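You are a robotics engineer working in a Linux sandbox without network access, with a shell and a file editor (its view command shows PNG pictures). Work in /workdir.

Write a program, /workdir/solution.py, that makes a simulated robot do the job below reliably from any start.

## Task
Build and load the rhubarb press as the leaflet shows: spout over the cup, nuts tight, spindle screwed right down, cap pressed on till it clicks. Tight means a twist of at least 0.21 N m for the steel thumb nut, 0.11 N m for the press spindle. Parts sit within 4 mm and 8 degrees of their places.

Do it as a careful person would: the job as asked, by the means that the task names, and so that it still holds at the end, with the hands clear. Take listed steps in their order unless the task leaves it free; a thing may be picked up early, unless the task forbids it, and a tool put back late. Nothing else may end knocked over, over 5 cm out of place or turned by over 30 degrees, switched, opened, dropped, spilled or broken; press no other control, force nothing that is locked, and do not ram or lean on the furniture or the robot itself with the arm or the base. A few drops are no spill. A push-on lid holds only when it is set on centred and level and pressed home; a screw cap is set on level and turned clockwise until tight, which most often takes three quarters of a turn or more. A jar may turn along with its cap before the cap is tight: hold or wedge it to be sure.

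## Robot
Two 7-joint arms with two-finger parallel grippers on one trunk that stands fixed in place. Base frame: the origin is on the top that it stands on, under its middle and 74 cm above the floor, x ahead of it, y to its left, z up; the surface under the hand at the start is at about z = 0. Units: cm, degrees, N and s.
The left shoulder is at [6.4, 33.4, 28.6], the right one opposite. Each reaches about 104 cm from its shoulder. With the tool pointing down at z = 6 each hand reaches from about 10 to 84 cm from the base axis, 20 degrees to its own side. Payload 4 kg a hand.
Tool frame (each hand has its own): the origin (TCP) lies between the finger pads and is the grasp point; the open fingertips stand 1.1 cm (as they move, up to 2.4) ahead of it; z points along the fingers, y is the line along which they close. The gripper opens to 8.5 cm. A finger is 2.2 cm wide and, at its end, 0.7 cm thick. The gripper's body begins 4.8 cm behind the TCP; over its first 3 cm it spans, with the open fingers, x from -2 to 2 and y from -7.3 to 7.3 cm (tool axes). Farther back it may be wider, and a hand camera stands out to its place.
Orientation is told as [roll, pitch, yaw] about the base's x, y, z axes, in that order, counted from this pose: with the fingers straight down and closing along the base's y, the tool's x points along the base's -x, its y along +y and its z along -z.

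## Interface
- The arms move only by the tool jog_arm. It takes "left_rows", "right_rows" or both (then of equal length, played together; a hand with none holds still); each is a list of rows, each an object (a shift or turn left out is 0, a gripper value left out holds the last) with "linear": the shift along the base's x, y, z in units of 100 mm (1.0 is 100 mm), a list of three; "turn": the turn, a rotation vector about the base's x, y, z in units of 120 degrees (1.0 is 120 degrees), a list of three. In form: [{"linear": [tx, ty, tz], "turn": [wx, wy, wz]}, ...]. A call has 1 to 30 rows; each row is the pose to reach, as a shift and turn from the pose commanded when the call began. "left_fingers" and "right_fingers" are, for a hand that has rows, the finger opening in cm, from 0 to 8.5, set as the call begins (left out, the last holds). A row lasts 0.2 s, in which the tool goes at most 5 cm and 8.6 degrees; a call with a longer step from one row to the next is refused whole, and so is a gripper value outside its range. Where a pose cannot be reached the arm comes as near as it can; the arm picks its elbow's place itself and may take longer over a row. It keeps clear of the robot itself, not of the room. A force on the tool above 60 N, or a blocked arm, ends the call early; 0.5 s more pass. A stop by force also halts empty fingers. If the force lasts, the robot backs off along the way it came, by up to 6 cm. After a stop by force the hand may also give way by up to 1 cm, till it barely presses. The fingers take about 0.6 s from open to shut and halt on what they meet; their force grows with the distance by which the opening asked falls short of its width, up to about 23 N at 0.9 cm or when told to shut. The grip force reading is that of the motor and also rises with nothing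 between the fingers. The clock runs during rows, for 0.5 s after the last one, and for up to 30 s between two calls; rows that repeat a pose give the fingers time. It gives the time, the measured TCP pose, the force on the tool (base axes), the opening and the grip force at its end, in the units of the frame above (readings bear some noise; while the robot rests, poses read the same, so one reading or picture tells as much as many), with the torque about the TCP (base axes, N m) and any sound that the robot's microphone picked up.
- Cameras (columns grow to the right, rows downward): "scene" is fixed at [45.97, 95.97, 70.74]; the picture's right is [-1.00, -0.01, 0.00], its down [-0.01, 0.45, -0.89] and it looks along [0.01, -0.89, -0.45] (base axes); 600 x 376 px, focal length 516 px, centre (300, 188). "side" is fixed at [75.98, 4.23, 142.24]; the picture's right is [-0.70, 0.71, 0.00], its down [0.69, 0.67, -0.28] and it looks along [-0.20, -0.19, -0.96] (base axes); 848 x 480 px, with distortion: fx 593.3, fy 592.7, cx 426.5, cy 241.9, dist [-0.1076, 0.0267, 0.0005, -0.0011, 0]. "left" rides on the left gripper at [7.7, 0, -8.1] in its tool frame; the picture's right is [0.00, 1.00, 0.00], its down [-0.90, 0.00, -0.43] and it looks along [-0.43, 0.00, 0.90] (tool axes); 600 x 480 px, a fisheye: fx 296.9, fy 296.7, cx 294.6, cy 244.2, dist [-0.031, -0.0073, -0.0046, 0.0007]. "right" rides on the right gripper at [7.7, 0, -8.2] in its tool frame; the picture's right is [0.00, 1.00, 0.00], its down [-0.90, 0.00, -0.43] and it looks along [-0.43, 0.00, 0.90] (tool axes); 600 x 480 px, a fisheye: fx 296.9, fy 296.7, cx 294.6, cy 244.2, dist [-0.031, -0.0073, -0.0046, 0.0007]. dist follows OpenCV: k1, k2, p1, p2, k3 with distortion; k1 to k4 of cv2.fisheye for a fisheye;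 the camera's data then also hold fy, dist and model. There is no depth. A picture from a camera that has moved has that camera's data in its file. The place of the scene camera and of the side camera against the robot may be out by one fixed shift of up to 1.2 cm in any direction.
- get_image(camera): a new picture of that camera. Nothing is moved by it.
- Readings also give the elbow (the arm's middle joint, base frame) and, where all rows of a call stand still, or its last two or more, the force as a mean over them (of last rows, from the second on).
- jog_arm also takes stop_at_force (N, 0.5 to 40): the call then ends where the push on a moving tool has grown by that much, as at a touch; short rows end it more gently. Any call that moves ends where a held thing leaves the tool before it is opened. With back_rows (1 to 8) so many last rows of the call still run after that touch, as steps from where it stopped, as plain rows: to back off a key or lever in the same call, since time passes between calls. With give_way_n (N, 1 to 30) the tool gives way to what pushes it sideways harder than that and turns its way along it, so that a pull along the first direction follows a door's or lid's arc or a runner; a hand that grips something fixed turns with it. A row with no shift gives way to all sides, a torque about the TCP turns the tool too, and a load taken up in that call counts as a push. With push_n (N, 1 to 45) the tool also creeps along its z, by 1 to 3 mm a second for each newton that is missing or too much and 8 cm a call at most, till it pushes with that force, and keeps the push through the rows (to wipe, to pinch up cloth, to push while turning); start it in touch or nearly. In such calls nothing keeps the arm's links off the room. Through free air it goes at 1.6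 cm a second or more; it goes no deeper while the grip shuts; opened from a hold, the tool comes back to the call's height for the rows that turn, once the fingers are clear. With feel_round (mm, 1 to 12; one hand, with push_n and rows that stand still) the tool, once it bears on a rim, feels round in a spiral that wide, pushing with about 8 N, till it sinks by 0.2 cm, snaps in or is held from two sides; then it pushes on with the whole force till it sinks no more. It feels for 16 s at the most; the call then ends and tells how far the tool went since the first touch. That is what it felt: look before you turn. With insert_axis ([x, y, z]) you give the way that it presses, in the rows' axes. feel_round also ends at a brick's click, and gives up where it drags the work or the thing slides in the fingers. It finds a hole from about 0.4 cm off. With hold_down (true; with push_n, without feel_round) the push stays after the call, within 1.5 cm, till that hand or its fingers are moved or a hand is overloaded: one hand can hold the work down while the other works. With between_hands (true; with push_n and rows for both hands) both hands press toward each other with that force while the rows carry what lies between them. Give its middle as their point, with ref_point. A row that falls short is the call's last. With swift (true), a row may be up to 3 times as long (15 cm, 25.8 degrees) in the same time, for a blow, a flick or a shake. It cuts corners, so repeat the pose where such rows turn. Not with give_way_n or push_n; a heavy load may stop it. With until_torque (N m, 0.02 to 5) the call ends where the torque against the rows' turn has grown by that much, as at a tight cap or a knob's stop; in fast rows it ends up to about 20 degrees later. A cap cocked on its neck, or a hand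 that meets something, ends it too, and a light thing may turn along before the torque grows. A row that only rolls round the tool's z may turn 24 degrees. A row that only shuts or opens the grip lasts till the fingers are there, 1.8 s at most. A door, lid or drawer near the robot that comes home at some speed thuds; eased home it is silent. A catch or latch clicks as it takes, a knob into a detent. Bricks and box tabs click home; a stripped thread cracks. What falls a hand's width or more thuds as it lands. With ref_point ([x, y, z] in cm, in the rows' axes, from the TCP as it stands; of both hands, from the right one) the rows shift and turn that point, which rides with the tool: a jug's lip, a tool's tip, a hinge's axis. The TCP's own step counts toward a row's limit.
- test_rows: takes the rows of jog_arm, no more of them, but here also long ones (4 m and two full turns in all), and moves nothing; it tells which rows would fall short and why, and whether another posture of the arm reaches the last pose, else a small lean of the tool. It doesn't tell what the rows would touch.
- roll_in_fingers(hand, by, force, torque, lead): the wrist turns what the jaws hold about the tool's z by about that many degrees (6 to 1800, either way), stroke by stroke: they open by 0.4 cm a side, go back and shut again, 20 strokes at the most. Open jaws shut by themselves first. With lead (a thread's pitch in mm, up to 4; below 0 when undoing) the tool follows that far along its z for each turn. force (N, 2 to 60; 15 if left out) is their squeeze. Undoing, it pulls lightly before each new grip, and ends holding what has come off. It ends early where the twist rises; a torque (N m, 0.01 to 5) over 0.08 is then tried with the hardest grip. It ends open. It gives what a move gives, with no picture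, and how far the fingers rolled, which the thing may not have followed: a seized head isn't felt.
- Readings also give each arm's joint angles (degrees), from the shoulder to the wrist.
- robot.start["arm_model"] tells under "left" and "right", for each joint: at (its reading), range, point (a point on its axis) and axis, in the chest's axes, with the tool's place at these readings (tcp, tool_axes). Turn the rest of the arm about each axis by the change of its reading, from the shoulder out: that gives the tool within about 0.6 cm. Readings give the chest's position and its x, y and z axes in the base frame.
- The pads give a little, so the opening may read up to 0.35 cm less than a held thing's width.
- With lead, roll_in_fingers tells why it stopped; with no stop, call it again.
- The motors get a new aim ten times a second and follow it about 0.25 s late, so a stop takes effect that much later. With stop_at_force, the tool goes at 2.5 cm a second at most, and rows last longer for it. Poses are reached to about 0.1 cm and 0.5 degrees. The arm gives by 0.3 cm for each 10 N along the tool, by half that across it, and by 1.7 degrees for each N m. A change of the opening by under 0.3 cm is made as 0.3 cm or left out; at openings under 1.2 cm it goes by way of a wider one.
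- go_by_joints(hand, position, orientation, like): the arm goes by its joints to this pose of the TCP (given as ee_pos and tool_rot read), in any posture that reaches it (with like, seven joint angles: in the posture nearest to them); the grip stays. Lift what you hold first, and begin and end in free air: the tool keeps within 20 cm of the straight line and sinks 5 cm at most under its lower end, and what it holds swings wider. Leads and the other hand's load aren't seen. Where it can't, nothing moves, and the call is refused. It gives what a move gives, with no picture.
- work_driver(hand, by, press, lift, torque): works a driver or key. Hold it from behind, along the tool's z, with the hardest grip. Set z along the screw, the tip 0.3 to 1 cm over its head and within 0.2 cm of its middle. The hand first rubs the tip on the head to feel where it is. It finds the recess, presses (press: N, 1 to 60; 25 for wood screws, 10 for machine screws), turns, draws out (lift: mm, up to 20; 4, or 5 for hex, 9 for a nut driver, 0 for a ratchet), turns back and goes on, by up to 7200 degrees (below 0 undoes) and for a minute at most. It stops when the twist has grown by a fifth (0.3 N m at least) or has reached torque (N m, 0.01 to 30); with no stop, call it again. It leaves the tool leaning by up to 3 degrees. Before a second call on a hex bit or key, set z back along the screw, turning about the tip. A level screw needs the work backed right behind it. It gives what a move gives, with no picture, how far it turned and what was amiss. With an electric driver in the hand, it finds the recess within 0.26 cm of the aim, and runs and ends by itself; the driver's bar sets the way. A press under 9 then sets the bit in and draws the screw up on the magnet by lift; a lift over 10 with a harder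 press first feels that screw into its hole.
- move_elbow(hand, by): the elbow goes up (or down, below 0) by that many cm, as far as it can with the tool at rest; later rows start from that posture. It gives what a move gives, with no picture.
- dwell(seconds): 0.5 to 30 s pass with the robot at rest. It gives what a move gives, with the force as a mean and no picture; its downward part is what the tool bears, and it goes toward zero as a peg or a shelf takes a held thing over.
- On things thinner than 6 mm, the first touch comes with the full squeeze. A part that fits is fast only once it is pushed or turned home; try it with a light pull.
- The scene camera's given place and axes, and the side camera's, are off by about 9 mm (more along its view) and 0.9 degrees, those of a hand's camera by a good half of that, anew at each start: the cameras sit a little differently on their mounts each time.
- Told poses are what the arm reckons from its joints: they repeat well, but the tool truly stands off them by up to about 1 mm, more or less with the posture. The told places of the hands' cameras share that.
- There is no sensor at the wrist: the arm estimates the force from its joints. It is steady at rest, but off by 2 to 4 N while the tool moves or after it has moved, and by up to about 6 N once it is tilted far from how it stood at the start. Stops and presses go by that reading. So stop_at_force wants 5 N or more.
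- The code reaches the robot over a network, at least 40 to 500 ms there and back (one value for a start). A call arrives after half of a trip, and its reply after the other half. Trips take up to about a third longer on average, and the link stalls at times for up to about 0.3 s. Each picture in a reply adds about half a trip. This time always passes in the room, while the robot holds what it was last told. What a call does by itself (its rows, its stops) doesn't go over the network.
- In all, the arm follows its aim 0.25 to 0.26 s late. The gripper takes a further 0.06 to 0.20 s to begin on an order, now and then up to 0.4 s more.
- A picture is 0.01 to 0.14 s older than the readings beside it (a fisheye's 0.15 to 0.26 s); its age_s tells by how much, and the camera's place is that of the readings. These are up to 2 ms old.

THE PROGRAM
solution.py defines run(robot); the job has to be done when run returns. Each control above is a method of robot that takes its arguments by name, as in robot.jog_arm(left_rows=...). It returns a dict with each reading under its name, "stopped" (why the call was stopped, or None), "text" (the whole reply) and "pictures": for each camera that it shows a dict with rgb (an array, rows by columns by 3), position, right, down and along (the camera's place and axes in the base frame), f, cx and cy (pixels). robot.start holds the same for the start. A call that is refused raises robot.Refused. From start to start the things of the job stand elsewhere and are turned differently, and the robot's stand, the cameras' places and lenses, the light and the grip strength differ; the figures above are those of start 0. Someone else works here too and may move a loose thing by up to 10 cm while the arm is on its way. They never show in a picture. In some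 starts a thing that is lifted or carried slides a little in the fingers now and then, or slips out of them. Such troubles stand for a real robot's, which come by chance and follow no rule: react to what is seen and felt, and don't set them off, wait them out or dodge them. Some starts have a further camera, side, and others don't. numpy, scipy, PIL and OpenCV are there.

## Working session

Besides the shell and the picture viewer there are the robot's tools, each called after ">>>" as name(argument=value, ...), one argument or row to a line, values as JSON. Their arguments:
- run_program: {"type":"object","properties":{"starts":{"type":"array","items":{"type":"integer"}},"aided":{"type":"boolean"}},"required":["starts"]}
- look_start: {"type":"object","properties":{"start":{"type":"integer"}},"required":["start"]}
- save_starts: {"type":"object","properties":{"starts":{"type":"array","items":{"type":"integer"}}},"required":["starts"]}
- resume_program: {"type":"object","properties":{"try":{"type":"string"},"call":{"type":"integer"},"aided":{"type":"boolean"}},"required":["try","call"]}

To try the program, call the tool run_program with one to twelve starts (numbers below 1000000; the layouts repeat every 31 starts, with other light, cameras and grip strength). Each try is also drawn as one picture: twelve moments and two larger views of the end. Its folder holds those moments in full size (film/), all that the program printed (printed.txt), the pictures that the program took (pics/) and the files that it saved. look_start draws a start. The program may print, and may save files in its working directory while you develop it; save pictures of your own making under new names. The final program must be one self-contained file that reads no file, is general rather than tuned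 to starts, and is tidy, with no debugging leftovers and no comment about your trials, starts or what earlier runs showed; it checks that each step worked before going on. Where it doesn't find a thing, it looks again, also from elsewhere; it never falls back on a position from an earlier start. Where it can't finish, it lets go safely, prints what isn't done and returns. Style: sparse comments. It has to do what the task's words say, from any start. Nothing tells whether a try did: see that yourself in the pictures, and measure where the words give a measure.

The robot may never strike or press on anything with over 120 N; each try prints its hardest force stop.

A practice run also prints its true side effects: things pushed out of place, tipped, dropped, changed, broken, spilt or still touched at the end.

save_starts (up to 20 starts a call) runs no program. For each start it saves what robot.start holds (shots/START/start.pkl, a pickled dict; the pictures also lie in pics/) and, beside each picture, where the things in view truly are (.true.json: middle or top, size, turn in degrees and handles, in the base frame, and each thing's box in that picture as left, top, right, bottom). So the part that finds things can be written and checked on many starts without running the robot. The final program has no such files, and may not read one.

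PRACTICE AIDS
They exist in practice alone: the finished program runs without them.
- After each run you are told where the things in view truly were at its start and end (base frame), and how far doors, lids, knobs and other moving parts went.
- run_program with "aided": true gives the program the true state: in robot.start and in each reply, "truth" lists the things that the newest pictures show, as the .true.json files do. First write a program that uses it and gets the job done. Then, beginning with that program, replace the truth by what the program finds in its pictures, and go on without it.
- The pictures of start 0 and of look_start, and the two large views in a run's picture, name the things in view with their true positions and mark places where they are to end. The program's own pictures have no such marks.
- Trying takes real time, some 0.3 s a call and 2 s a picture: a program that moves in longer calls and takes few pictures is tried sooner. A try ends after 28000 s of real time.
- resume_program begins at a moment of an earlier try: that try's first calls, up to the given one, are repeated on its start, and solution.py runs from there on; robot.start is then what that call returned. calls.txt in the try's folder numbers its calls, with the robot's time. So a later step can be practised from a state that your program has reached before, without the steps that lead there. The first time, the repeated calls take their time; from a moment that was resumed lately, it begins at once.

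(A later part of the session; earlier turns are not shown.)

View /workdir/pics/m1.png

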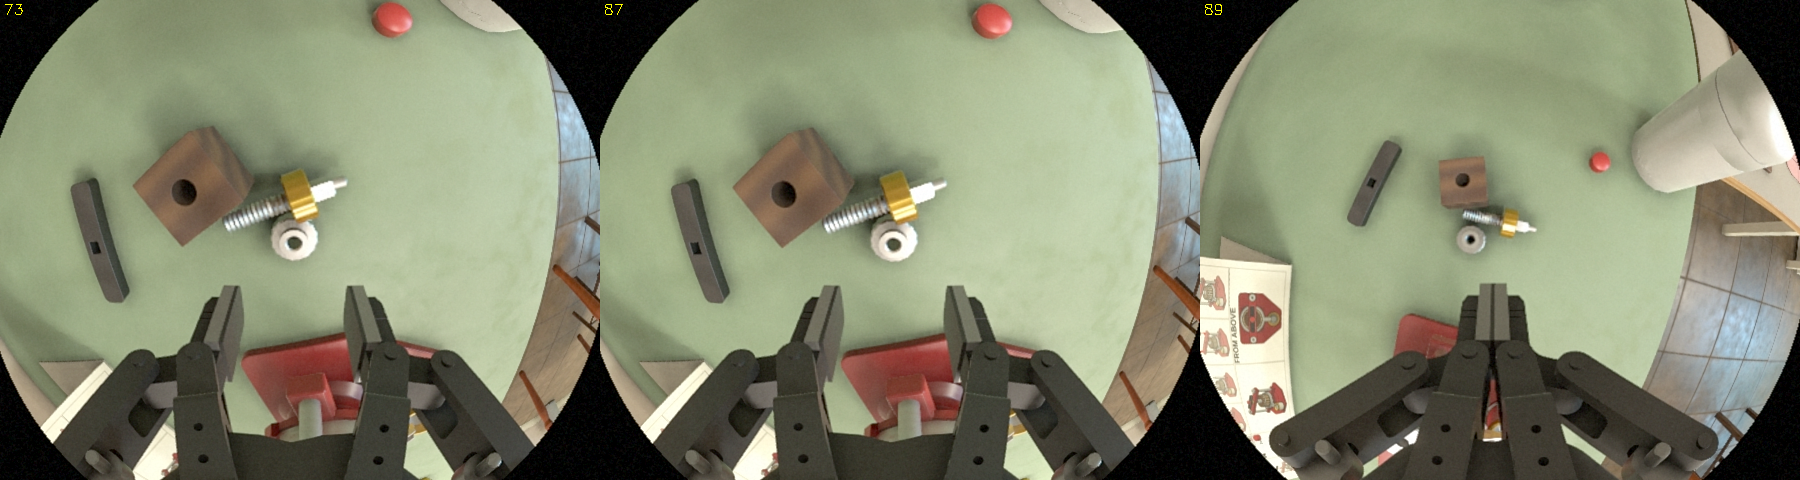

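```bash
cd /workdir && wc -l src/*.py && cat src/a_geom.py src/b_arm.py src/c_view.py src/d_shapes.py
```

```text
  102 src/a_geom.py
   83 src/b_arm.py
   85 src/c_view.py
  230 src/d_shapes.py
   72 src/e_fit.py
  228 src/f_find.py
  170 src/g_world.py
  162 src/h_hand.py
   92 src/i_plan.py
  148 src/j_eye.py
  269 src/k_move.py
  278 src/l_job.py
 1919 total
"""Builds and loads the rhubarb press, in the leaflet's order. Lengths are in cm."""
import contextlib
import copy
import functools
import itertools
import math

import cv2
import numpy as np
from scipy import ndimage
from scipy.spatial import ConvexHull
from scipy.spatial.transform import Rotation

# ---------------------------------------------------------------- frames

DOWN = np.diag([-1.0, 1.0, -1.0])
UP = np.array([0.0, 0.0, 1.0])


def unit(v):
    v = np.asarray(v, float)
    return v / np.maximum(np.linalg.norm(v, axis=-1, keepdims=True), 1e-12)


def wrap(angle, period=360.0):
    return (angle + period / 2) % period - period / 2


def heading(v):
    return math.degrees(math.atan2(v[1], v[0]))


def rot(axis, degrees):
    return Rotation.from_rotvec(np.eye(3)["xyz".index(axis)] * degrees, degrees=True).as_matrix()


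def frame(place=(0, 0, 0), axes=np.eye(3)):
    T = np.eye(4)
    T[:3, :3], T[:3, 3] = axes, place
    return T


def flat(x, y, z=0.0, yaw=0.0):
    return frame((x, y, z), rot("z", yaw))


def twist(v):
    """Frame from a shift and a rotation vector in radians."""
    return frame(v[:3], Rotation.from_rotvec(v[3:6]).as_matrix())


def inv(T):
    return frame(-T[:3, :3].T @ T[:3, 3], T[:3, :3].T)


def apply(T, points):
    return np.asarray(points, float) @ T[:3, :3].T + T[:3, 3]


def shifted(T, by):
    return frame(T[:3, 3] + by, T[:3, :3])


def raised(T, dz):
    return shifted(T, UP * dz)


def yaw_of(T):
    return heading(T[:3, 0])


def lean_of(T):
    return math.degrees(math.acos(np.clip(T[2, 2], -1, 1)))


def turn_between(A, B):
    return Rotation.from_matrix(B[:3, :3] @ A[:3, :3].T).as_rotvec(degrees=True)


def apart(A, B):
    return float(np.linalg.norm(A[:2, 3] - B[:2, 3]))


def distances(points, others):
    return np.linalg.norm(np.asarray(points)[:, None, :2] - np.asarray(others)[None, :, :2], axis=2)


def between(A, B, t):
    R = Rotation.from_rotvec(turn_between(A, B) * t, degrees=True).as_matrix()
    return frame(A[:3, 3] + t * (B[:3, 3] - A[:3, 3]), R @ A[:3, :3])


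def tool_frame(place, yaw, pitch=0.0):
    """Tool pose whose camera looks toward yaw; a pitch below 0 swings the fingers that way too."""
    return frame(place, rot("z", yaw) @ rot("y", pitch) @ DOWN)


def reading_frame(reply, side):
    R = Rotation.from_euler("xyz", reply[side + "_tool_rot"], degrees=True).as_matrix()
    return frame(reply[side + "_ee_pos"], R @ DOWN)


# ---------------------------------------------------------------- arm model

class Arm:
    """Kinematics of one arm, for many postures at a time."""

    def __init__(self, start, side):
        model = start["arm_model"][side]
        chest = frame(start["chest position"], np.array(start["chest axes"]).T)
        self.at = np.array(model["at"])
        self.low, self.high = np.array(model["range"]).T
        self.low[1] = -20  # the elbow stays near the shoulder till the walls are known
        self.points = apply(chest, model["point"])
        self.axes = unit(np.array(model["axis"]) @ chest[:3, :3].T)
        self.tool = chest @ frame(model["tcp"], Rotation.from_matrix(np.array(model["tool_axes"]).T).as_matrix())
        self.cross = np.array([np.cross(np.eye(3), a) for a in self.axes])
        tool, points, axes = (v[0] for v in self.chain(np.zeros((1, 7))))
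        self.sign = np.sign([axes[i, 1 if i % 2 else 2] for i in range(7)])
        self.straight = tool[:3, :3]
        self.shoulder = np.array([*points[0, :2], points[1, 2]])
        self.upper, self.fore = points[3, 2] - points[1, 2], points[5, 2] - points[3, 2]
        self.wrist = tool[2, 3] - points[5, 2]

    def chain(self, q):
        """Tool frames, and the points and axes of the joints."""
        a = np.radians(np.atleast_2d(q) - self.at)
        n = len(a)
        R, t = np.tile(np.eye(3), (n, 1, 1)), np.zeros((n, 3))
        points, axes = np.empty((n, 7, 3)), np.empty((n, 7, 3))
        for i, K in enumerate(self.cross):
            points[:, i], axes[:, i] = R @ self.points[i] + t, R @ self.axes[i]
            R = R @ (np.eye(3) + np.sin(a[:, i, None, None]) * K + (1 - np.cos(a[:, i, None, None])) * (K @ K))
            t = points[:, i] - R @ self.points[i]
        T = np.tile(np.eye(4), (n, 1, 1))
        T[:, :3, :3], T[:, :3, 3] = R, t
        return T @ self.tool, points, axes

    def refine(self, q, goals, free=np.ones(7), rounds=8):
        """Postures near q that reach the goals, and which of them do."""
        q = np.array(q, float)
        for _ in range(rounds + 1):
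            T, points, axes = self.chain(q)
            turn = Rotation.from_matrix(goals[:, :3, :3] @ T[:, :3, :3].transpose(0, 2, 1)).as_rotvec()
            error = np.hstack([goals[:, :3, 3] - T[:, :3, 3], 30 * turn])
            miss = np.linalg.norm(error, axis=1)
            if miss.max() < 0.02:
                break
            J = np.concatenate([np.cross(axes, T[:, None, :3, 3] - points), 30 * axes], 2) * free[:, None]
            step = J @ np.linalg.solve(J.transpose(0, 2, 1) @ J + 0.3 * np.eye(6), error[..., None])
            q += np.clip(np.degrees(step[..., 0]), -20, 20)
        return q, miss < 0.1

    def solve(self, goals, swivel=0.0, flip=False):
        """Elbow-up postures with the third joint at swivel, and how far they keep from their limits."""
        goals = np.asarray(goals).reshape(-1, 4, 4)
        w = goals[:, :3, 3] - self.wrist * goals[:, :3, 2] - self.shoulder
        bend = np.arccos(np.clip(((w ** 2).sum(1) - self.upper ** 2 - self.fore ** 2) / (2 * self.upper * self.fore), -1, 1))
        s = math.radians(swivel)
        a, b, c = self.fore * np.sin(bend) * math.cos(s), self.fore * np.sin(bend) * math.sin(s), self.upper + self.fore * np.cos(bend)
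        lift = np.arccos(np.clip(w[:, 2] / np.hypot(a, c), -1, 1)) - np.arctan2(a, c)
        swing = np.arctan2(w[:, 1], w[:, 0]) - np.arctan2(b, a * np.cos(lift) + c * np.sin(lift))
        forearm = Rotation.from_euler("ZYZ", np.c_[swing, lift, np.full(len(w), s)]) * Rotation.from_euler("Y", bend[:, None])
        M = forearm.as_matrix().transpose(0, 2, 1) @ goals[:, :3, :3] @ self.straight.T
        roll = np.arctan2(M[:, 1, 2], M[:, 0, 2])
        roll = np.where((np.abs(roll) > math.pi / 2) != flip, roll - np.copysign(math.pi, roll), roll)
        M = Rotation.from_euler("Z", -roll[:, None]).as_matrix() @ M
        q = np.degrees(np.c_[swing, lift, np.full(len(w), s), bend, roll,
                             np.arctan2(M[:, 0, 2], M[:, 2, 2]), np.arctan2(M[:, 1, 0], M[:, 1, 1])]) * self.sign
        q, ok = self.refine(q, goals, np.array([1, 1, 0, 1, 1, 1, 1.0]))
        q = wrap(q)
        return q, np.where(ok, self.slack(q), -1.0)

    def cramped(self, q, roll):
        """By how much the wrist lacks the room to roll so far either way."""
        return np.maximum(roll - np.minimum(q[..., 6] - self.low[6], self.high[6] - q[..., 6]), 0)

    def slack(self, q):
        """Least room to a joint limit, as a share of the room wanted."""
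        wanted = np.array([10, 8, 10, 2.5, 10, 4, 12.0])
        room = np.minimum(q - self.low, self.high - q)
        room[..., 3] = np.minimum(self.high[3] - q[..., 3], (q[..., 3] - 12) / 4)
        return (room / wanted).min(-1)


# ---------------------------------------------------------------- pictures

TONES = {
    "bench": ((-0.1, 0.04), (-0.12, 0.07), (-9, 9)),
    "thing": ((0.11, 9), (-9, 9), (-9, 9)),
    "red": ((0.8, 9), (-0.1, 0.45), (-9, -0.2)),
    "pink": ((0.4, 1.1), (0.15, 0.5), (-0.6, 0.6)),
    "brass": ((0.2, 0.7), (-9, -0.35), (-1.2, 9)),
    "grey": ((0.11, 0.26), (0.09, 0.4), (-0.6, 9)),
    "pale": ((0.11, 0.26), (0.09, 0.3), (0.15, 9)),
    "black": ((0.11, 0.3), (0.09, 0.4), (-9, -0.55)),
    "walnut": ((0.28, 0.65), (-0.15, 0.2), (-1.6, -0.3)),
    "pine": ((0.22, 0.5), (-0.35, 0.05), (-0.4, 0.7)),
}


def likeness(tones, name):
    low, high = np.float32(TONES[name]).T
    off = np.maximum(np.maximum(low - tones, tones - high), 0) / np.float32([0.06 + 0.25 * max(low[0], 0), 0.1, 0.4])
    return np.maximum(1 - off @ np.ones(3, np.float32), 0)


class View:
    """One picture with its camera; tool, gap and load are those of the hand that carries it."""

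    def __init__(self, picture, mount=np.eye(4), tool=None, gap=None, load=()):
        self.rgb = np.ascontiguousarray(picture["rgb"][..., :3], np.float32)
        axes = Rotation.from_matrix(np.c_[picture["right"], picture["down"], picture["along"]]).as_matrix()
        self.told = frame(picture["position"], axes)
        self.pose = self.told @ mount
        self.f = np.array([picture["f"], picture.get("fy", picture["f"])])
        self.centre = np.array([picture["cx"], picture["cy"]]) - 0.5
        self.dist = np.array(picture.get("dist", np.zeros(5)))
        self.fisheye = picture.get("model") == "fisheye"
        self.tool, self.gap, self.load = tool, gap, dict(load)
        self.size = np.array(self.rgb.shape[1::-1])
        self.level = float(np.median(np.linalg.norm(self.rgb[60:-120:8, 120:-120:8], axis=2)))
        self.light = (self.rgb / self.level) ** 2

    def lens(self, c):
        """Pixels of points given in the camera's frame; far outside the picture where not seen."""
        r, k = np.hypot(c[..., 0], c[..., 1]) + 1e-9, self.dist
        angle = np.arctan2(r, c[..., 2])
        if self.fisheye:
            s = angle ** 2
            xy = c[..., :2] * (angle * (1 + s * (k[0] + s * (k[1] + s * (k[2] + s * k[3])))) / r)[..., None]
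        else:
            xy = c[..., :2] / np.maximum(c[..., 2:], 1e-6)
            s = (xy ** 2).sum(-1, keepdims=True)
            xy = xy * (1 + s * (k[0] + s * k[1]))
        return np.where((angle < (1.05 if self.fisheye else 0.85))[..., None], xy * self.f + self.centre, -1e4)

    def project(self, points):
        return self.lens(apply(inv(self.pose), points))

    def inside(self, pixels, border=2):
        within = (pixels >= border) & (pixels <= self.size - 1 - border)
        return within[..., 0] & within[..., 1]

    @staticmethod
    def sample(pixels, image):
        pixels = np.asarray(pixels, np.float32)
        grid = pixels.reshape(len(pixels), -1, 2)
        values = cv2.remap(image, grid, None, cv2.INTER_LINEAR, borderMode=cv2.BORDER_REPLICATE)
        return values.reshape(pixels.shape[:-1] + image.shape[2:])

    def soft(self):
        return cv2.GaussianBlur(self.rgb, (0, 0), np.clip(30 / self.pose[2, 3], 0.7, 2))

    def tones(self):
        """Log of red over green, of blue over green and of brightness, each against the bench."""
        log = np.log(self.soft + 3)
        tones = np.dstack([log[..., 0] - log[..., 1], log[..., 2] - log[..., 1], log[..., 1]])
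        green = tones[(tones[..., 0] < -0.04) & (tones[..., 1] < -0.04) & (tones[..., 2] > 3.3)][::7, :2]
        bench = np.median(green, 0) if len(green) else np.array([-0.2, -0.3])
        for reach in (0.12, 0.08, 0.06):
            near = np.linalg.norm(green - bench, axis=1) < reach
            bench = green[near].mean(0) if near.any() else bench
        tones[..., :2] -= bench
        bare = (np.linalg.norm(tones[..., :2], axis=2) < 0.06).astype(np.float32)
        light = [sum(w * cv2.blur(v, (n, n)) for w, n in ((1, 81), (0.02, 601))) for v in (bare * tones[..., 2], bare)]
        tones[..., 2] -= light[0] / (light[1] + 1e-9)
        return tones
# ---------------------------------------------------------------- shapes

class Solid:
    """A box, or a tube along its own z where a bore is given."""

    def __init__(self, pose, half, bore=None):
        self.pose, self.back, self.half, self.bore = pose, inv(pose), np.array(half, float), bore

    def distance(self, points):
        x, y, z = self.back[:3, :3] @ points.T + self.back[:3, 3:]
        if self.bore is None:
            d = [np.abs(x) - self.half[0], np.abs(y) - self.half[1], np.abs(z) - self.half[2]]
        else:
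            r = np.hypot(x, y)
            d = [np.maximum(r - self.half[0], self.bore - r) if self.bore else r - self.half[0], np.abs(z) - self.half[2]]
        return np.sqrt((np.maximum(d, 0) ** 2).sum(0)) + np.minimum(np.max(d, 0), 0)

    def hides(self, eye, points, grow):
        p = self.back[:3, :3] @ points.T + self.back[:3, 3:]
        d = apply(self.back, eye)[:, None] - p
        d[d == 0] = 1e-9
        half = self.half[:, None] + grow
        a, b = (-half - p) / d, (half - p) / d
        near, far = np.maximum(np.minimum(a, b).max(0), 0), np.minimum(np.maximum(a, b).min(0), 1)
        crossed = near < far
        if self.bore is not None and crossed.any():
            p, d, near, far = p[:2, crossed], d[:2, crossed], near[crossed], far[crossed]
            closest = np.clip(-(p * d).sum(0) / (d * d).sum(0), near, far)
            r = [np.hypot(*(p + t * d)) for t in (closest, near, far)]
            crossed[crossed] = (r[0] < half[0]) & (np.maximum(r[1], r[2]) > self.bore - grow)
        return crossed

    def cloud(self):
        p = np.array(list(itertools.product(*(np.linspace(-h, h, 2 + int(1.6 * h)) for h in self.half))))
        if self.bore is not None:
            r = np.hypot(p[:, 0], p[:, 1]) + 1e-9
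            p[:, :2] *= (np.clip(r, self.bore, self.half[0]) / r)[:, None]
        return apply(self.pose, p)


def tube(r, z0, z1, bore=0.0, x=0.0, y=0.0):
    return Solid(flat(x, y, (z0 + z1) / 2), (r, r, (z1 - z0) / 2), bore)


def box(hx, hy, z0, z1, x=0.0, y=0.0, yaw=0.0):
    return Solid(flat(x, y, (z0 + z1) / 2, yaw), (hx, hy, (z1 - z0) / 2))


def circle(r, z, x=0.0, y=0.0, span=(0, 360)):
    """Edge samples: rows of a point and the edge's direction there."""
    n = max(4, int((span[1] - span[0]) / 360 * min(16 + 16 * r, 72)))
    a = np.radians(span[0] + (np.arange(n) + 0.5) / n * (span[1] - span[0]))
    return np.c_[x + r * np.cos(a), y + r * np.sin(a), np.full(n, z), -np.sin(a), np.cos(a), np.zeros(n)]


def segment(a, b, spacing=0.4):
    a, b = np.array(a, float), np.array(b, float)
    n = max(3, int(np.linalg.norm(b - a) / spacing))
    return np.c_[a + (np.arange(n)[:, None] + 1) / (n + 1) * (b - a), np.tile(unit(b - a), (n, 1))]


def rectangle(hx, hy, z, trim=0.0, spacing=0.4):
    return np.vstack([segment((trim - hx, s * hy, z), (hx - trim, s * hy, z), spacing) for s in (1, -1)]
                     + [segment((s * hx, trim - hy, z), (s * hx, hy - trim, z), spacing / 2) for s in (1, -1)])


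def outline(points, closed=True):
    points = np.array(points, float)
    return np.c_[points, unit(np.roll(points, -1, 0) - np.roll(points, 1, 0))][slice(None) if closed else slice(1, -1)]


class Shape:
    """Solids for clearance and hiding; edges, rods (x, y, r, z0, z1) and fine edges for fitting to pictures."""

    def __init__(self, solids, edges=(), rods=(), fine=()):
        self.solids, self.rods, self.fine = solids, rods, fine
        self.edges = np.vstack([np.zeros((0, 6)), *edges])
        self.cloud = np.vstack([s.cloud() for s in solids])
        low, high = self.cloud.min(0), self.cloud.max(0)
        self.middle, self.reach = (low + high) / 2, np.linalg.norm(high - low) / 2
        self.bounds = Solid(frame(self.middle), (high - low) / 2)

    def edges_from(self, eye):
        lines = [self.edges, *(self.fine if np.linalg.norm(eye) < 22 else ())]
        for x, y, r, z0, z1 in self.rods:
            toward = math.atan2(eye[1] - y, eye[0] - x)
            spread = math.acos(min(1.0, r / max(math.hypot(eye[0] - x, eye[1] - y), 1e-6)))
            for a in (toward - spread, toward + spread):
                at = (x + r * math.cos(a), y + r * math.sin(a))
                lines.append(segment((*at, z0), (*at, z1), min(0.4, (z1 - z0) / 8)))
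        return np.vstack(lines)

    def hides(self, eye, points, grow=-0.04):
        hidden = self.bounds.hides(eye, points, grow + 0.1)
        if hidden.any():
            near = points[hidden]
            hidden[hidden] = np.any([s.hides(eye, near, grow) for s in self.solids], 0)
        return hidden

    def distance(self, points):
        return np.min([s.distance(points) for s in self.solids], 0)


POST_X, CUP_Y = 8.3, -9.45
PLATE_Z, BED_Z, FLOOR_Z, RIM_Z, SHOULDER_Z, BEAM_Z, STUD_Z = 0.9, 5.6, 6.0, 11.8, 15.85, 17.65, 18.4
LEAFLET_LEAN = frame(axes=rot("x", 63.0))


def base_shape():
    solids = [box(10, 5.25, 0, PLATE_Z, y=0.75), box(3.6, 4.25, 0, PLATE_Z, y=-8.75), tube(4.0, PLATE_Z, 4.6),
              tube(5.8, 4.6, BED_Z), box(9.9, 1.5, 3.8, BED_Z), tube(3.2, PLATE_Z, 1.4, 2.9, y=CUP_Y)]
    solids += [box(0.4, 0.6, 4.6, 6.5, 6.05 * math.cos(a), 6.05 * math.sin(a), math.degrees(a))
               for a in np.radians([45, 135, 225, 315])]
    edges = [segment((-3, -12.95, PLATE_Z), (3, -12.95, PLATE_Z)), circle(5.8, BED_Z, span=(55, 125)),
             circle(5.8, BED_Z, span=(235, 305))]
    rods = []
    for s in (1, -1):
        solids += [box(5.3, 2.5, 0, PLATE_Z, s * 4.8, -7.25, s * 53), tube(0.8, BED_Z, SHOULDER_Z, x=s * POST_X),
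                   tube(0.4, SHOULDER_Z, STUD_Z, x=s * POST_X)]
        edges += [segment((s * 9.96, 5, PLATE_Z), (s * 9.96, -4, PLATE_Z)), segment((s * 2, 5.98, PLATE_Z), (s * 9, 5.98, PLATE_Z)),
                  segment((s * 9.96, -4.52, PLATE_Z), (s * 3.63, -12.93, PLATE_Z)),
                  circle(0.8, SHOULDER_Z, s * POST_X)[::2], circle(0.39, STUD_Z, s * POST_X)[::2]]
        edges += [segment((s * 6, t * 1.5, BED_Z), (s * 9.6, t * 1.5, BED_Z), 0.6) for t in (1, -1)]
        rods += [(s * POST_X, 0, 0.8, 9.0, 15.5), (s * POST_X, 0, 0.39, 16.4, 18.3)]
    return Shape(solids, edges, rods)


class Pillow(Shape):
    """A bag: a rounded square with a seam, whose outline depends on where it is seen from."""

    def __init__(self, half=2.69, power=3.5, bend=0.52):
        a = np.radians(np.arange(0, 360, 6))
        r = half / (np.abs(np.cos(a)) ** power + np.abs(np.sin(a)) ** power) ** (1 / power)
        self.seam, self.bend = outline(np.c_[r * np.cos(a), r * np.sin(a), np.full(len(a), 0.9)]), bend
        super().__init__([tube(2.62, 0.6, 1.2), box(2.1, 2.1, 0.6, 1.2), tube(2.0, 0, 1.8)])

    def edges_from(self, eye):
        out = np.cross(self.seam[:, 3:], UP)
        core = self.seam[:, :3] - self.bend * out
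        facing = ((eye - core) * out).sum(1)
        core[:, 2] = np.where(facing > self.bend, self.bend, 1.8 - self.bend)
        above = eye[2] - core[:, 2]
        a = np.arctan2(above, facing) - np.arccos(self.bend / np.hypot(above, facing))
        rim = np.c_[core + self.bend * (np.cos(a)[:, None] * out + np.sin(a)[:, None] * UP), self.seam[:, 3:]]
        return np.vstack([rim, self.seam[(facing > 0.25 * above) & (above < 22)]])


def basket_shape():
    edges = []
    for a in np.arange(16) * 22.5:
        top = np.vstack([segment((r, -0.62, 5.8), (r, 0.62, 5.8)) for r in (3.7, 4.27)]
                        + [segment((3.7, y, 5.8), (4.27, y, 5.8))[1:2] for y in (-0.62, 0.62)])
        edges.append((top.reshape(-1, 3) @ rot("z", a).T).reshape(-1, 6))
    return Shape([tube(4.25, 0, 5.8, 3.72), tube(4.4, 0.5, 5.2, 4.0)], edges)


def leaflet_shape():
    board = rectangle(21, 14.85, 0, spacing=2.0) + [0, 14.85, 0, 0, 0, 0]
    return Shape([Solid(LEAFLET_LEAN @ flat(0, 14.85, -0.2), (21, 14.85, 0.2)), box(21, 6, 0, 12, y=13.3)],
                 [(board.reshape(-1, 3) @ LEAFLET_LEAN[:3, :3].T).reshape(-1, 6)])


SHAPES = {
    "base": base_shape(),
    "cup": Shape([tube(2.68, 0.1, 3.6, 2.4), tube(2.6, 0, 0.4)], [circle(2.7, 3.6), circle(2.39, 3.6)],
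                 [(0, 0, 2.7, 0.5, 3.3)], [circle(2.66, 0.1)]),
    "strainer": Shape([tube(2.85, 1.85, 2.65, 2.55), tube(2.1, 0, 1.85), tube(2.6, 1.7, 1.85, 2.05)],
                      [circle(2.86, 2.65), circle(2.54, 2.65), circle(2.0, 1.82)], fine=[circle(2.86, 1.87)]),
    "pan": Shape([tube(5.5, 0, 2.2, 5.25), tube(5.5, 0, 0.25), box(0.95, 1.4, 0, 1.4, y=-6.8)],
                 [circle(5.5, 2.2, span=(-78, 258)), circle(5.2, 2.2, span=(-78, 258)),
                  *(segment((x, -5.5, 2.2), (x, -8.2, 1.1), 0.25) for x in (-0.95, 0.95))], fine=[circle(5.5, 0.03)]),
    "basket": basket_shape(),
    "bag": Pillow(),
    "disc": Shape([tube(2.88, 0, 0.8), tube(2.75, 0, 0.9)], [circle(2.86, 0.86)],
                  fine=[circle(2.88, 0.05), *(circle(r + side, 0.9) for r in (0.59, 1.39, 2.22) for side in (-0.11, 0.11))]),
    "plate": Shape([tube(3.55, 0, 1.0), tube(1.4, 1.0, 2.8)], [circle(3.55, 1.0), circle(1.39, 2.8)],
                   [(0, 0, 1.4, 1.2, 2.7)], [circle(3.55, 0.03)]),
    "beam": Shape([box(9.9, 1.7, 0, 1.8)], [rectangle(9.9, 1.7, 1.8, spacing=0.7)],
                  fine=[circle(0.65, 1.8), circle(0.51, 1.8, POST_X), circle(0.51, 1.8, -POST_X)]),
    "nut": Shape([tube(1.45, 0.5, 1.55), tube(0.87, 0, 1.6)], [circle(1.47, 1.54), circle(0.42, 1.6)], fine=[circle(1.47, 0.54)]),
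    "spindle": Shape([tube(0.58, 0.15, 4.1), tube(0.47, 0, 0.15), tube(1.46, 4.1, 5.5), box(0.48, 0.48, 5.5, 6.8), tube(0.3, 6.8, 7.55)],
                     [circle(1.47, 4.12), circle(1.47, 5.48), circle(0.48, 0)],
                     [(0, 0, 0.57, 0.2, 4.0), (0, 0, 1.48, 4.1, 5.5), (0, 0, 0.3, 6.8, 7.55)], [circle(0.3, 7.55), circle(0.185, 7.7)]),
    "square": Shape([tube(1.5, 4.1, 5.5), box(0.48, 0.48, 5.5, 6.8), tube(0.3, 6.8, 7.7)],
                    [circle(1.48, 5.48)[::2], rectangle(0.48, 0.48, 6.75, spacing=0.15), rectangle(0.48, 0.48, 5.5, spacing=0.1),
                     *(segment((x, y, 5.5), (x, y, 6.8), 0.15) for x in (-0.48, 0.48) for y in (-0.48, 0.48))]),
    "handle": Shape([box(5.2, 1.08, 0, 1.3)], [rectangle(5.2, 1.09, 1.3, 0.45, 0.55), rectangle(0.52, 0.52, 1.3, spacing=0.2)]),
    "cap": Shape([tube(1.08, 0, 1.4)], [circle(1.09, 1.4), circle(1.09, 0.05)], [(0, 0, 1.1, 0.1, 1.3)]),
    "holder": Shape([box(2.2, 2.2, 0, 4.5)], [rectangle(2.2, 2.2, 4.5, spacing=0.3), circle(0.68, 4.5)]),
    "leaflet": leaflet_shape(),
}


def tip_lead(gap):
    """How far the fingertips stand ahead of the TCP."""
    return 2.4 - 5.715 + math.sqrt(5.715 ** 2 - (gap / 2 - 0.6) ** 2)


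@functools.lru_cache(maxsize=64)
def finger_shape(gap):
    tip, y = tip_lead(gap), gap / 2
    solids, edges = [box(2, 7.5, -9, -5.2)], []
    for s in (1, -1):
        link = frame((0, s * (y + 0.67), tip - 4.4), rot("x", -s * math.degrees(math.asin((y - 0.6) / 5.715))))
        solids += [Solid(link @ flat(0, 0, -2.5), (1.9, 0.65, 2.7)), box(1.3, 2.5, -8, tip - 3.95, y=s * (y + 2.5))]
        solids += [box(1.1, 0.31, tip - 3.8, tip - 0.3, y=s * (y + 0.31)), box(0.75, 0.31, tip - 3.8, tip, y=s * (y + 0.31)),
                   box(0.75, 0.32, tip - 3.8, tip - 0.65, y=s * (y + 0.93))]
        edges += [segment((1.1, s * (y + dy), tip - 3.7), (1.1, s * (y + dy), tip - 0.5), 0.25) for dy in (0.07, 0.58)]
        edges += [segment((1.1, s * (y + 0.12), tip - 3.8), (1.1, s * (y + 0.53), tip - 3.8), 0.08),
                  segment((-0.7, s * y, tip), (0.7, s * y, tip), 0.15)]
    return Shape(solids, edges)


def hand_balls(gap):
    """Gripper and hand camera as rows of x, y, z and radius, in the tool frame."""
    tip, y = tip_lead(gap), gap / 2
    balls = [(0, 0, -6.6, 1.9), (0, 0, -11, 3.9), (8.1, 0, -8.9, 2.2), (5.3, 0, -10.8, 1.2)]
    balls += [(0, 0, -z, 4.8) for z in (15, 19, 23, 27)]
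    for s in (1, -1):
        balls += [(x, s * (y + 0.33), tip - dz, 0.33) for x in (-0.75, 0, 0.75) for dz in (0.36, 1.1, 2.0, 3.0)]
        balls += [(x, s * (y + 0.9), tip - dz, 0.38) for x in (-0.4, 0.4) for dz in (1.05, 2.0, 3.0)]
        elbow, hip = np.array([y + 2.35, tip - 5.0]), np.array([6.15 + 0.06 * gap, -6.5 - 0.27 * gap])
        balls += [(x, s * (y + 0.8), tip - 4.3, 0.75) for x in (-1.2, 0, 1.2)]
        for t in np.linspace(0, 1, 4):
            link = elbow + t * (hip - elbow)
            balls += [(x, s * link[0], link[1], 0.85) for x in (-0.8, 0.8)]
        balls += [(0, s * 2.4, -7.5, 2.1), (-4.2, s * 1.1, -8.5, 1.6), (6.0, s * 2.8, -15.2, 2.3)]
    return np.array(balls)
```

```bash
cd /workdir && cat src/e_fit.py src/f_find.py
```

```text
# ---------------------------------------------------------------- fitting shapes to pictures

def find_edges(view, pixels, normals, reach):
    """Offsets along the normals to the likeliest edges, and the contrast there."""
    steps = np.arange(-math.ceil(reach) - 2, math.ceil(reach) + 2.1, 0.5)
    grid = pixels[:, None] + steps[:, None] * normals[:, None]
    along = normals[:, None, ::-1] * [1, -1]
    profile = sum(view.sample(grid + k * along, view.light) for k in (-1, 0, 1)) / 3
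    slope = 2 * np.linalg.norm(ndimage.gaussian_filter1d(profile, 1.2, axis=1, order=1), axis=2)
    slope /= np.linalg.norm(profile, axis=2).mean(1, keepdims=True) ** 0.75 + 0.05
    peaks = (slope >= np.roll(slope, 1, 1)) & (slope > np.roll(slope, -1, 1)) & (np.abs(steps) <= reach)
    merit = np.where(peaks, np.sqrt(slope) * np.exp(-(steps / reach) ** 2), 0)
    rows, best = np.arange(len(pixels)), np.clip(merit.argmax(1), 1, len(steps) - 2)
    a, b, c = (slope[rows, best + k] for k in (-1, 0, 1))
    return steps[best] + np.clip(0.25 * (a - c) / np.minimum(a - 2 * b + c, -1e-9), -0.5, 0.5), np.where(merit.any(1), b, 0)


class Sight:
    """A shape in one picture; where(x) gives its pose in the camera's frame for the unknowns x."""

    def __init__(self, view, shape, where, hidden=None):
        self.view, self.shape, self.where, self.hidden = view, shape, where, hidden

    def pixels(self, x):
        return self.view.lens(apply(self.where(x), self.points))

    def match(self, x, reach):
        T = self.where(x)
        eye = inv(T)[:3, 3]
        edges = self.shape.edges_from(eye)
        points = apply(T, edges[:, :3])
        seen = self.view.inside(self.view.lens(points), 5) & ~self.shape.hides(eye, edges[:, :3] + 0.06 * unit(eye - edges[:, :3]))
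        if self.hidden is not None and seen.any():
            seen[seen] = ~self.hidden(self.view, apply(self.view.pose, points[seen]))
        self.points, self.share = edges[seen, :3], seen.mean()
        self.normals, self.found, self.contrast = np.zeros((0, 2)), np.zeros((0, 2)), np.zeros(0)
        if seen.any():
            pixels = self.pixels(x)
            self.normals = unit(self.view.lens(apply(T, self.points + 0.02 * edges[seen, 3:])) - pixels)[:, ::-1] * [1, -1]
            offsets, self.contrast = find_edges(self.view, pixels, self.normals, reach)
            self.found = pixels + offsets[:, None] * self.normals

    def misses(self, x):
        return ((self.pixels(x) - self.found) * self.normals).sum(1)


class Fit:
    """Moves the unknowns, each within about its spread, till the shapes lie on the pictures' edges."""

    def __init__(self, sights, spread, reaches=(4, 3, 2, 1.5), guess=None, matched=False):
        spread = np.array(spread, float)
        free = np.flatnonzero(spread)
        x = np.zeros(len(spread)) if guess is None else np.array(guess, float)

        def misses(x):
            return np.concatenate([s.misses(x) for s in sights])

        for reach in reaches:
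            for sight in () if matched else sights:
                sight.match(x, reach)
            trust = np.clip(np.concatenate([s.contrast for s in sights]) / 0.03 - 0.6, 0, 1)
            r = misses(x)
            J = np.array([(misses(x + 1e-4 * np.eye(len(x))[i]) - r) / 1e-4 for i in free]).T
            step = np.zeros(len(free))
            for scale in (1.0, 0.6, 0.4, 0.3, 0.25):
                w = trust / (1 + ((r + J @ step) / (scale * reach)) ** 2) ** 2
                H = J.T @ (J * w[:, None]) + np.diag(spread[free] ** -2.0)
                step = -np.linalg.solve(H, J.T @ (w * r) + x[free] / spread[free] ** 2)
            x[free] += step
        self.x, self.sights = x, sights
        hits = trust * np.exp(-(misses(x) / 0.9) ** 2)
        self.support = hits.sum() / (len(hits) + 4)
# ---------------------------------------------------------------- finding things

def ring(r, z, n=12):
    a = np.arange(n) * 2 * math.pi / n
    return np.c_[r * np.cos(a), r * np.sin(a), np.full(n, z)]


def spots(xs, ys, zs):
    return np.array(list(itertools.product(xs, ys, zs)), float)


LYING = frame((0, 0, 0.57), rot("y", 77.4))
LYING[0, 3] = -4.7

# For each thing: the turns to try, and patches of its surface with their tones.
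LOOKS = {
    "base": (range(0, 360, 4), [("red", np.vstack([ring(4, BED_Z, 6), spots([-8.5, 8.5], [-4, 4.5], [1]), spots([-2, 2], [-11.5], [1])]))]),
    "leaflet": (range(0, 360, 2), [("bench", spots([-19, -10, 0, 10, 19], [-1.5], [0])),
                                   ("thing", apply(LEAFLET_LEAN, spots([-20, -10, 0, 10, 20], [1.2, 5.6], [0]))),
                                   ("bench", spots([-22.5, 22.5], [0, 1], [0]))]),
    "cup": ([0], [("grey", ring(2.55, 3.6)), ("thing", ring(1.5, 3.6)), ("bench", ring(3.7, 3.6))]),
    "strainer": ([0], [("brass", ring(2.6, 2.5)), ("thing", ring(0.9, 2)), ("bench", ring(3.8, 2.5))]),
    "pan": (range(0, 360, 5), [("grey", np.vstack([ring(4.6, 2, 8), ring(1.5, 2, 3)])), ("bench", ring(6.5, 2)),
                               ("thing", spots([-0.5, 0.5], [-6.3, -7.0, -7.7], [1.5]))]),
    "basket": (range(0, 22, 3), [("pine", ring(4.0, 5.8, 16)), ("bench", ring(5.4, 5.8))]),
    "bag": (range(0, 90, 6), [("pink", np.vstack([ring(2.0, 1.5, 8), ring(0.8, 1.5, 3)])), ("bench", ring(3.9, 1.5))]),
    "disc": ([0], [("pale", np.vstack([ring(2.4, 1, 8), ring(1.0, 1, 4)])), ("bench", ring(3.7, 1))]),
    "plate": ([0], [("walnut", ring(2.9, 1)), ("grey", ring(0.7, 2.8, 6)), ("bench", ring(4.4, 1))]),
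    "beam": (range(0, 180, 2), [("red", spots([-9.3, -6, -2, 2, 6, 9.3], [-0.9, 0.9], [1.8])),
                                ("bench", np.vstack([spots([-8, 0, 8], [-2.7, 2.7], [1.8]), spots([-11, 11], [0], [1.8])]))]),
    "nut": ([0], [("grey", ring(0.95, 1.6, 8)), ("bench", ring(2.2, 1.6))]),
    "spindle": (range(0, 360, 6), [("brass", apply(LYING, spots([-1.0], [-0.6, 0, 0.6], [4.6, 5.0]))),
                                   ("thing", apply(LYING, spots([-0.3], [0], [0.7, 1.4, 2.1, 2.8, 6.3]))),
                                   ("bench", apply(LYING, spots([0], [-1.6, 1.6], [0.5, 2.0, 7.3])))]),
    "handle": (range(0, 180, 3), [("black", spots([-4.5, -2, 2, 4.5], [-0.5, 0.5], [1.3])),
                                  ("bench", np.vstack([spots([-4, 0, 4], [-2, 2], [1.3]), spots([-6.2, 6.2], [0], [1.3])]))]),
    "cap": ([0], [("red", ring(0.6, 1.5, 6)), ("bench", ring(1.9, 1.5))]),
    "holder": (range(0, 90, 5), [("walnut", spots([-1.7, 1.7], [-1.7, 1.7], [4.5])), ("bench", ring(4.0, 4.5))]),
}


class Chart:
    """The bench from above, in layers of height, as several views show it."""

    def __init__(self, world, views, centre, half, step, skip=()):
        self.world, self.views, self.step, self.skip = world, views, step, skip
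        axis = np.arange(-half, half, step)
        self.cells = np.dstack([*np.meshgrid(axis + centre[0], axis + centre[1]), np.zeros((len(axis),) * 2)])
        self.layers = {}

    def sights(self, z):
        """For each view, the pixels of a layer's cells and how much they tell."""
        if z not in self.layers:
            points, self.layers[z] = self.cells + UP * z, []
            for view in self.views:
                pixels = view.project(points)
                seen = view.inside(pixels)
                seen[seen] = ~self.world.hidden(view, points[seen], self.skip, grow=0.3)
                weight = seen * (view.pose[2, 3] - z) ** 2 * 2500 ** 2 / ((points - view.pose[:3, 3]) ** 2 @ np.ones(3)) ** 3
                self.layers[z].append((view, np.int16(16 * np.clip(pixels, 0, 2000)), np.float16(weight)))
        return ((view, np.float32(pixels) / 16, np.float32(weight)) for view, pixels, weight in self.layers[z])

    def layer(self, z, tone):
        """Likeness to a tone, or for None the edges as complex numbers of twice their angle."""
        if (z, tone) not in self.layers:
            total, weights = (0.003 if tone else 0), 0.01
            for view, pixels, weight in self.sights(z):
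                if tone:
                    value = likeness(view.sample(pixels, view.tones), tone)
                else:
                    image = view.sample(pixels, view.soft)
                    dx, dy = (cv2.Sobel(image, -1, *d) / (8 * view.level) for d in ((1, 0), (0, 1)))
                    xx, yy, xy = (cv2.GaussianBlur(v.sum(-1), (0, 0), 0.6) for v in (dx * dx, dy * dy, dx * dy))
                    value = (yy - xx - 2j * xy) / (xx + yy + 0.05 ** 2)
                total, weights = total + weight * value, weights + weight
            self.layers[z, tone] = (total / weights).ravel().astype(np.float32 if tone else np.complex64)
        return self.layers[z, tone]

    def gather(self, seeds, points, tone):
        offsets = np.round(points[:, :2] / self.step).astype(int) @ [1, len(self.cells)]
        return np.array([self.layer(round(2 * z) / 2, tone).take(seeds + offset, mode="clip") for offset, z in zip(offsets, points[:, 2])])

    def bench(self):
        """Cells that show bare bench, and cells within its outline."""
        bare = self.layer(0, "bench").reshape(self.cells.shape[:2]) > 0.5
        labels = ndimage.label(ndimage.binary_opening(bare, iterations=3))[0]
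        broad = (np.bincount(labels.ravel()) * self.step ** 2 > 120)[labels] & (labels > 0)
        top = np.zeros(bare.shape, np.uint8)
        if broad.any():
            cv2.fillConvexPoly(top, cv2.convexHull(np.argwhere(broad)[:, ::-1]), 1)
        return bare & (top > 0), top > 0

    def search(self, kind, allowed=None, most=6):
        """The likeliest resting poses of a kind of thing, as (score, pose)."""
        turns, patches = LOOKS[kind]
        rest = LYING if kind == "spindle" else np.eye(4)
        edges = SHAPES[kind].edges_from(apply(inv(rest), UP * 200))
        points, ways = apply(rest, edges[:, :3]), edges[:, 3:] @ rest[:3, :3].T
        plain = (points[:, 2] < 6.2) & (np.abs(ways[:, 2]) < 0.92) & ((kind != "spindle") | (edges[:, 5] > 0.9))
        points, ways = points[plain], unit(ways[plain, :2]) @ [1, 1j]
        best, yaws = np.zeros(self.cells.shape[:2]), np.zeros(self.cells.shape[:2])
        for yaw in turns:
            R, seeds, score = rot("z", yaw).T, np.arange(best.size) if allowed is None else np.flatnonzero(allowed), 1.0
            for tone, patch in patches:
                share = self.gather(seeds, patch @ R, tone).mean(0)
                score = score * (np.minimum(0.3 + share, 1) if tone == "bench" else share)
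                seeds, score = seeds[score > 0.25], score[score > 0.25]
            if len(seeds):
                turned = np.conj(ways * np.exp(1j * math.radians(yaw)))[:, None] ** 2
                score = score * (self.gather(seeds, points @ R, None) * turned).real.mean(0)
                better = score > best.flat[seeds]
                best.flat[seeds[better]], yaws.flat[seeds[better]] = score[better], yaw
        peaks = np.flatnonzero((best > 0.03) & (best == ndimage.maximum_filter(best, int(3 / self.step))))
        peaks = peaks[np.argsort(-best.flat[peaks])][:most]
        return [(best.flat[i], flat(*self.cells.reshape(-1, 3)[i], yaws.flat[i]) @ rest) for i in peaks]


def best_views(world, name, pose, views):
    """The three views that show most of a thing from nearest by."""
    points = apply(pose, SHAPES[kind_of(name)].cloud)

    def merit(view):
        seen = view.inside(view.project(points)) & ~world.hidden(view, points, [name])
        return seen.mean() / np.linalg.norm(view.pose[:3, 3] - pose[:3, 3])

    return sorted(views, key=merit)[-3:]


def fit_resting(world, name, pose, views, reaches=(4, 3, 2, 1.5)):
    """Pose of a thing that rests where it should, and how well the pictures bear it out."""
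    def moved(x):
        return frame(pose[:3, 3] + [*x[:2], 0], rot("z", math.degrees(x[2])) @ pose[:3, :3])

    turn = 0.1 if len(LOOKS[kind_of(name)][0]) > 1 else 0
    views = best_views(world, name, pose, views)
    sights = [Sight(v, SHAPES[kind_of(name)], lambda x, v=v, i=i: inv(v.pose) @ shifted(moved(x), [*x[3 + 2 * i:5 + 2 * i], 0]),
                    functools.partial(world.hidden, skip=[name])) for i, v in enumerate(views)]
    fit = Fit(sights, [1, 1, turn] + [0.1 * (len(views) > 1)] * 2 * len(views), reaches)
    return moved(fit.x), fit


def calibrate(world, views, camera, mount, rolled=()):
    """The hand camera's true seat, and the base's pose, from views of the base and of the fingers.

    The rolled views differ by the last joint alone, so they share the arm's error."""
    base, shape = world.poses["base"], SHAPES["base"]
    hidden = functools.partial(world.hidden, skip=["base"])
    sights = []
    for view in views:
        sight = Sight(view, shape, lambda x, v=view: inv(v.pose) @ base @ twist(x), hidden)
        sight.match(np.zeros(6), 1)
        if sight.share > 0.3:
            fit = Fit([sight], [1, 1, 0.6, 0.012, 0.012, 0.05], (10, 8, 6, 4, 3, 2, 1.5))
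            sights += [sight] if fit.support > 0.5 else []
    if not sights:
        return None
    for i, sight in enumerate(sights):
        sight.where = lambda x, v=sight.view, i=i: inv(v.told @ mount @ twist(x[:6]) @ twist(x[12 + 6 * i:18 + 6 * i])) @ base @ twist(x[6:12])
    spread = [0.6] * 3 + [0.008] * 3 + [2, 2, 0, 0, 0, 0.1]
    for sight in sights:
        spread += [0.004, 0.004, 0.004, 0, 0, 0] if sight.view in rolled else [0.05, 0.05, 0.1, 0.001, 0.001, 0.001]
    x = Fit(sights, spread, (30, 10, 4, 2), matched=True).x
    still = copy.copy(views[-1])
    still.light = np.mean([v.light for v in views if v.gap == still.gap], 0)
    fingers = Sight(still, finger_shape(still.gap), lambda dx: inv(camera @ mount @ twist(x[:6] + dx)))
    starts = [[*d, 0, 0, 0] for d in itertools.product((-0.2, 0, 0.2), (-0.3, -0.15, 0, 0.15, 0.3), (-0.4, 0, 0.4))]
    tries = [Fit([fingers], [1, 1, 1, 0, 0, 0.01], (3, 2, 1.5), start) for start in starts]
    fingers.match(max(tries, key=lambda fit: fit.support).x, 1.5)
    fingers.where = lambda x: inv(camera @ mount @ twist(x[:6]))
    fit = Fit(sights + [fingers], spread, (10, 4, 2, 1.5), x, matched=True)
    return mount @ twist(fit.x[:6]), base @ twist(fit.x[6:12])


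NAMES = "leaflet beam pan basket disc plate strainer bag1 bag2 cup holder handle spindle nut1 nut2 cap".split()
LEAST = {"base": 0.04, "basket": 0.1, "spindle": 0.06, "handle": 0.12, "cap": 0.13, "holder": 0.1}


def footprint(name, pose):
    return cv2.convexHull(np.float32(apply(pose, SHAPES[kind_of(name)].cloud)[:, :2]))


def crowded(world, name, pose):
    """Whether the middle of a thing at this pose lies on another's ground."""
    middle = tuple(apply(pose, SHAPES[kind_of(name)].middle)[:2])
    return any(cv2.pointPolygonTest(footprint(other, at), middle, True) > -0.3 for other, at in world.poses.items()
               if other != name and (name != "base" or other not in world.built))


def find(world, chart, name, allowed=None):
    """The best resting pose for a thing in a chart that no other thing takes, or None."""
    kind, found = kind_of(name), []
    if kind == "spindle" and "holder" in world.poses:
        upright = world.poses["holder"] @ flat(0, 0, 0.4)
        pose, fit = fit_resting(world, name, upright, chart.views, (3, 2, 1.5))
        if tone_share(world, chart.views, name, apply(upright, ring(1.1, 5.5)), "brass") > 0.4:
            return pose
    for score, pose in chart.search(kind, allowed):
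        if score > LEAST.get(kind, 0.2) and not crowded(world, name, pose):
            pose, fit = fit_resting(world, name, pose, chart.views)
            if fit.support > 0.35 and score * fit.support > LEAST.get(kind, 0.2) and not (kind == "nut" and is_brass(world, chart.views, name, pose)):
                found.append((score * fit.support, pose))
    return max(found, key=lambda f: f[0])[1] if found else None


def tone_share(world, views, name, points, tone):
    """How much of what the views show of these points has that tone."""
    shares = []
    for view in views:
        pixels = view.project(points)
        seen = view.inside(pixels) & ~world.hidden(view, points, [name])
        shares += list(likeness(view.sample(pixels, view.tones), tone)[seen])
    return sum(shares) / (len(shares) + 0.5)


def is_brass(world, views, name, pose):
    """A glare can make a brass nut look white, but not from every side."""
    return any(tone_share(world, [v], name, apply(pose, ring(r, 1.6)), "brass") > 0.2 for v in views for r in (0.9, 1.45))


def red_places(world, views):
    """Places where the base may stand, the likeliest first: broad red patches with bench around."""
    chart = Chart(world, views, (45, 0), 80, 1.0)
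    red, bench = (chart.layer(z, tone).reshape(chart.cells.shape[:2]) for z, tone in ((3, "red"), (0, "bench")))
    score = ndimage.gaussian_filter(red, 5) * ndimage.gaussian_filter(bench, 14)
    peaks = np.flatnonzero((score > 0.01) & (score == ndimage.maximum_filter(score, 25)))
    return [chart.cells.reshape(-1, 3)[i] for i in peaks[np.argsort(-score.flat[peaks])]]
```

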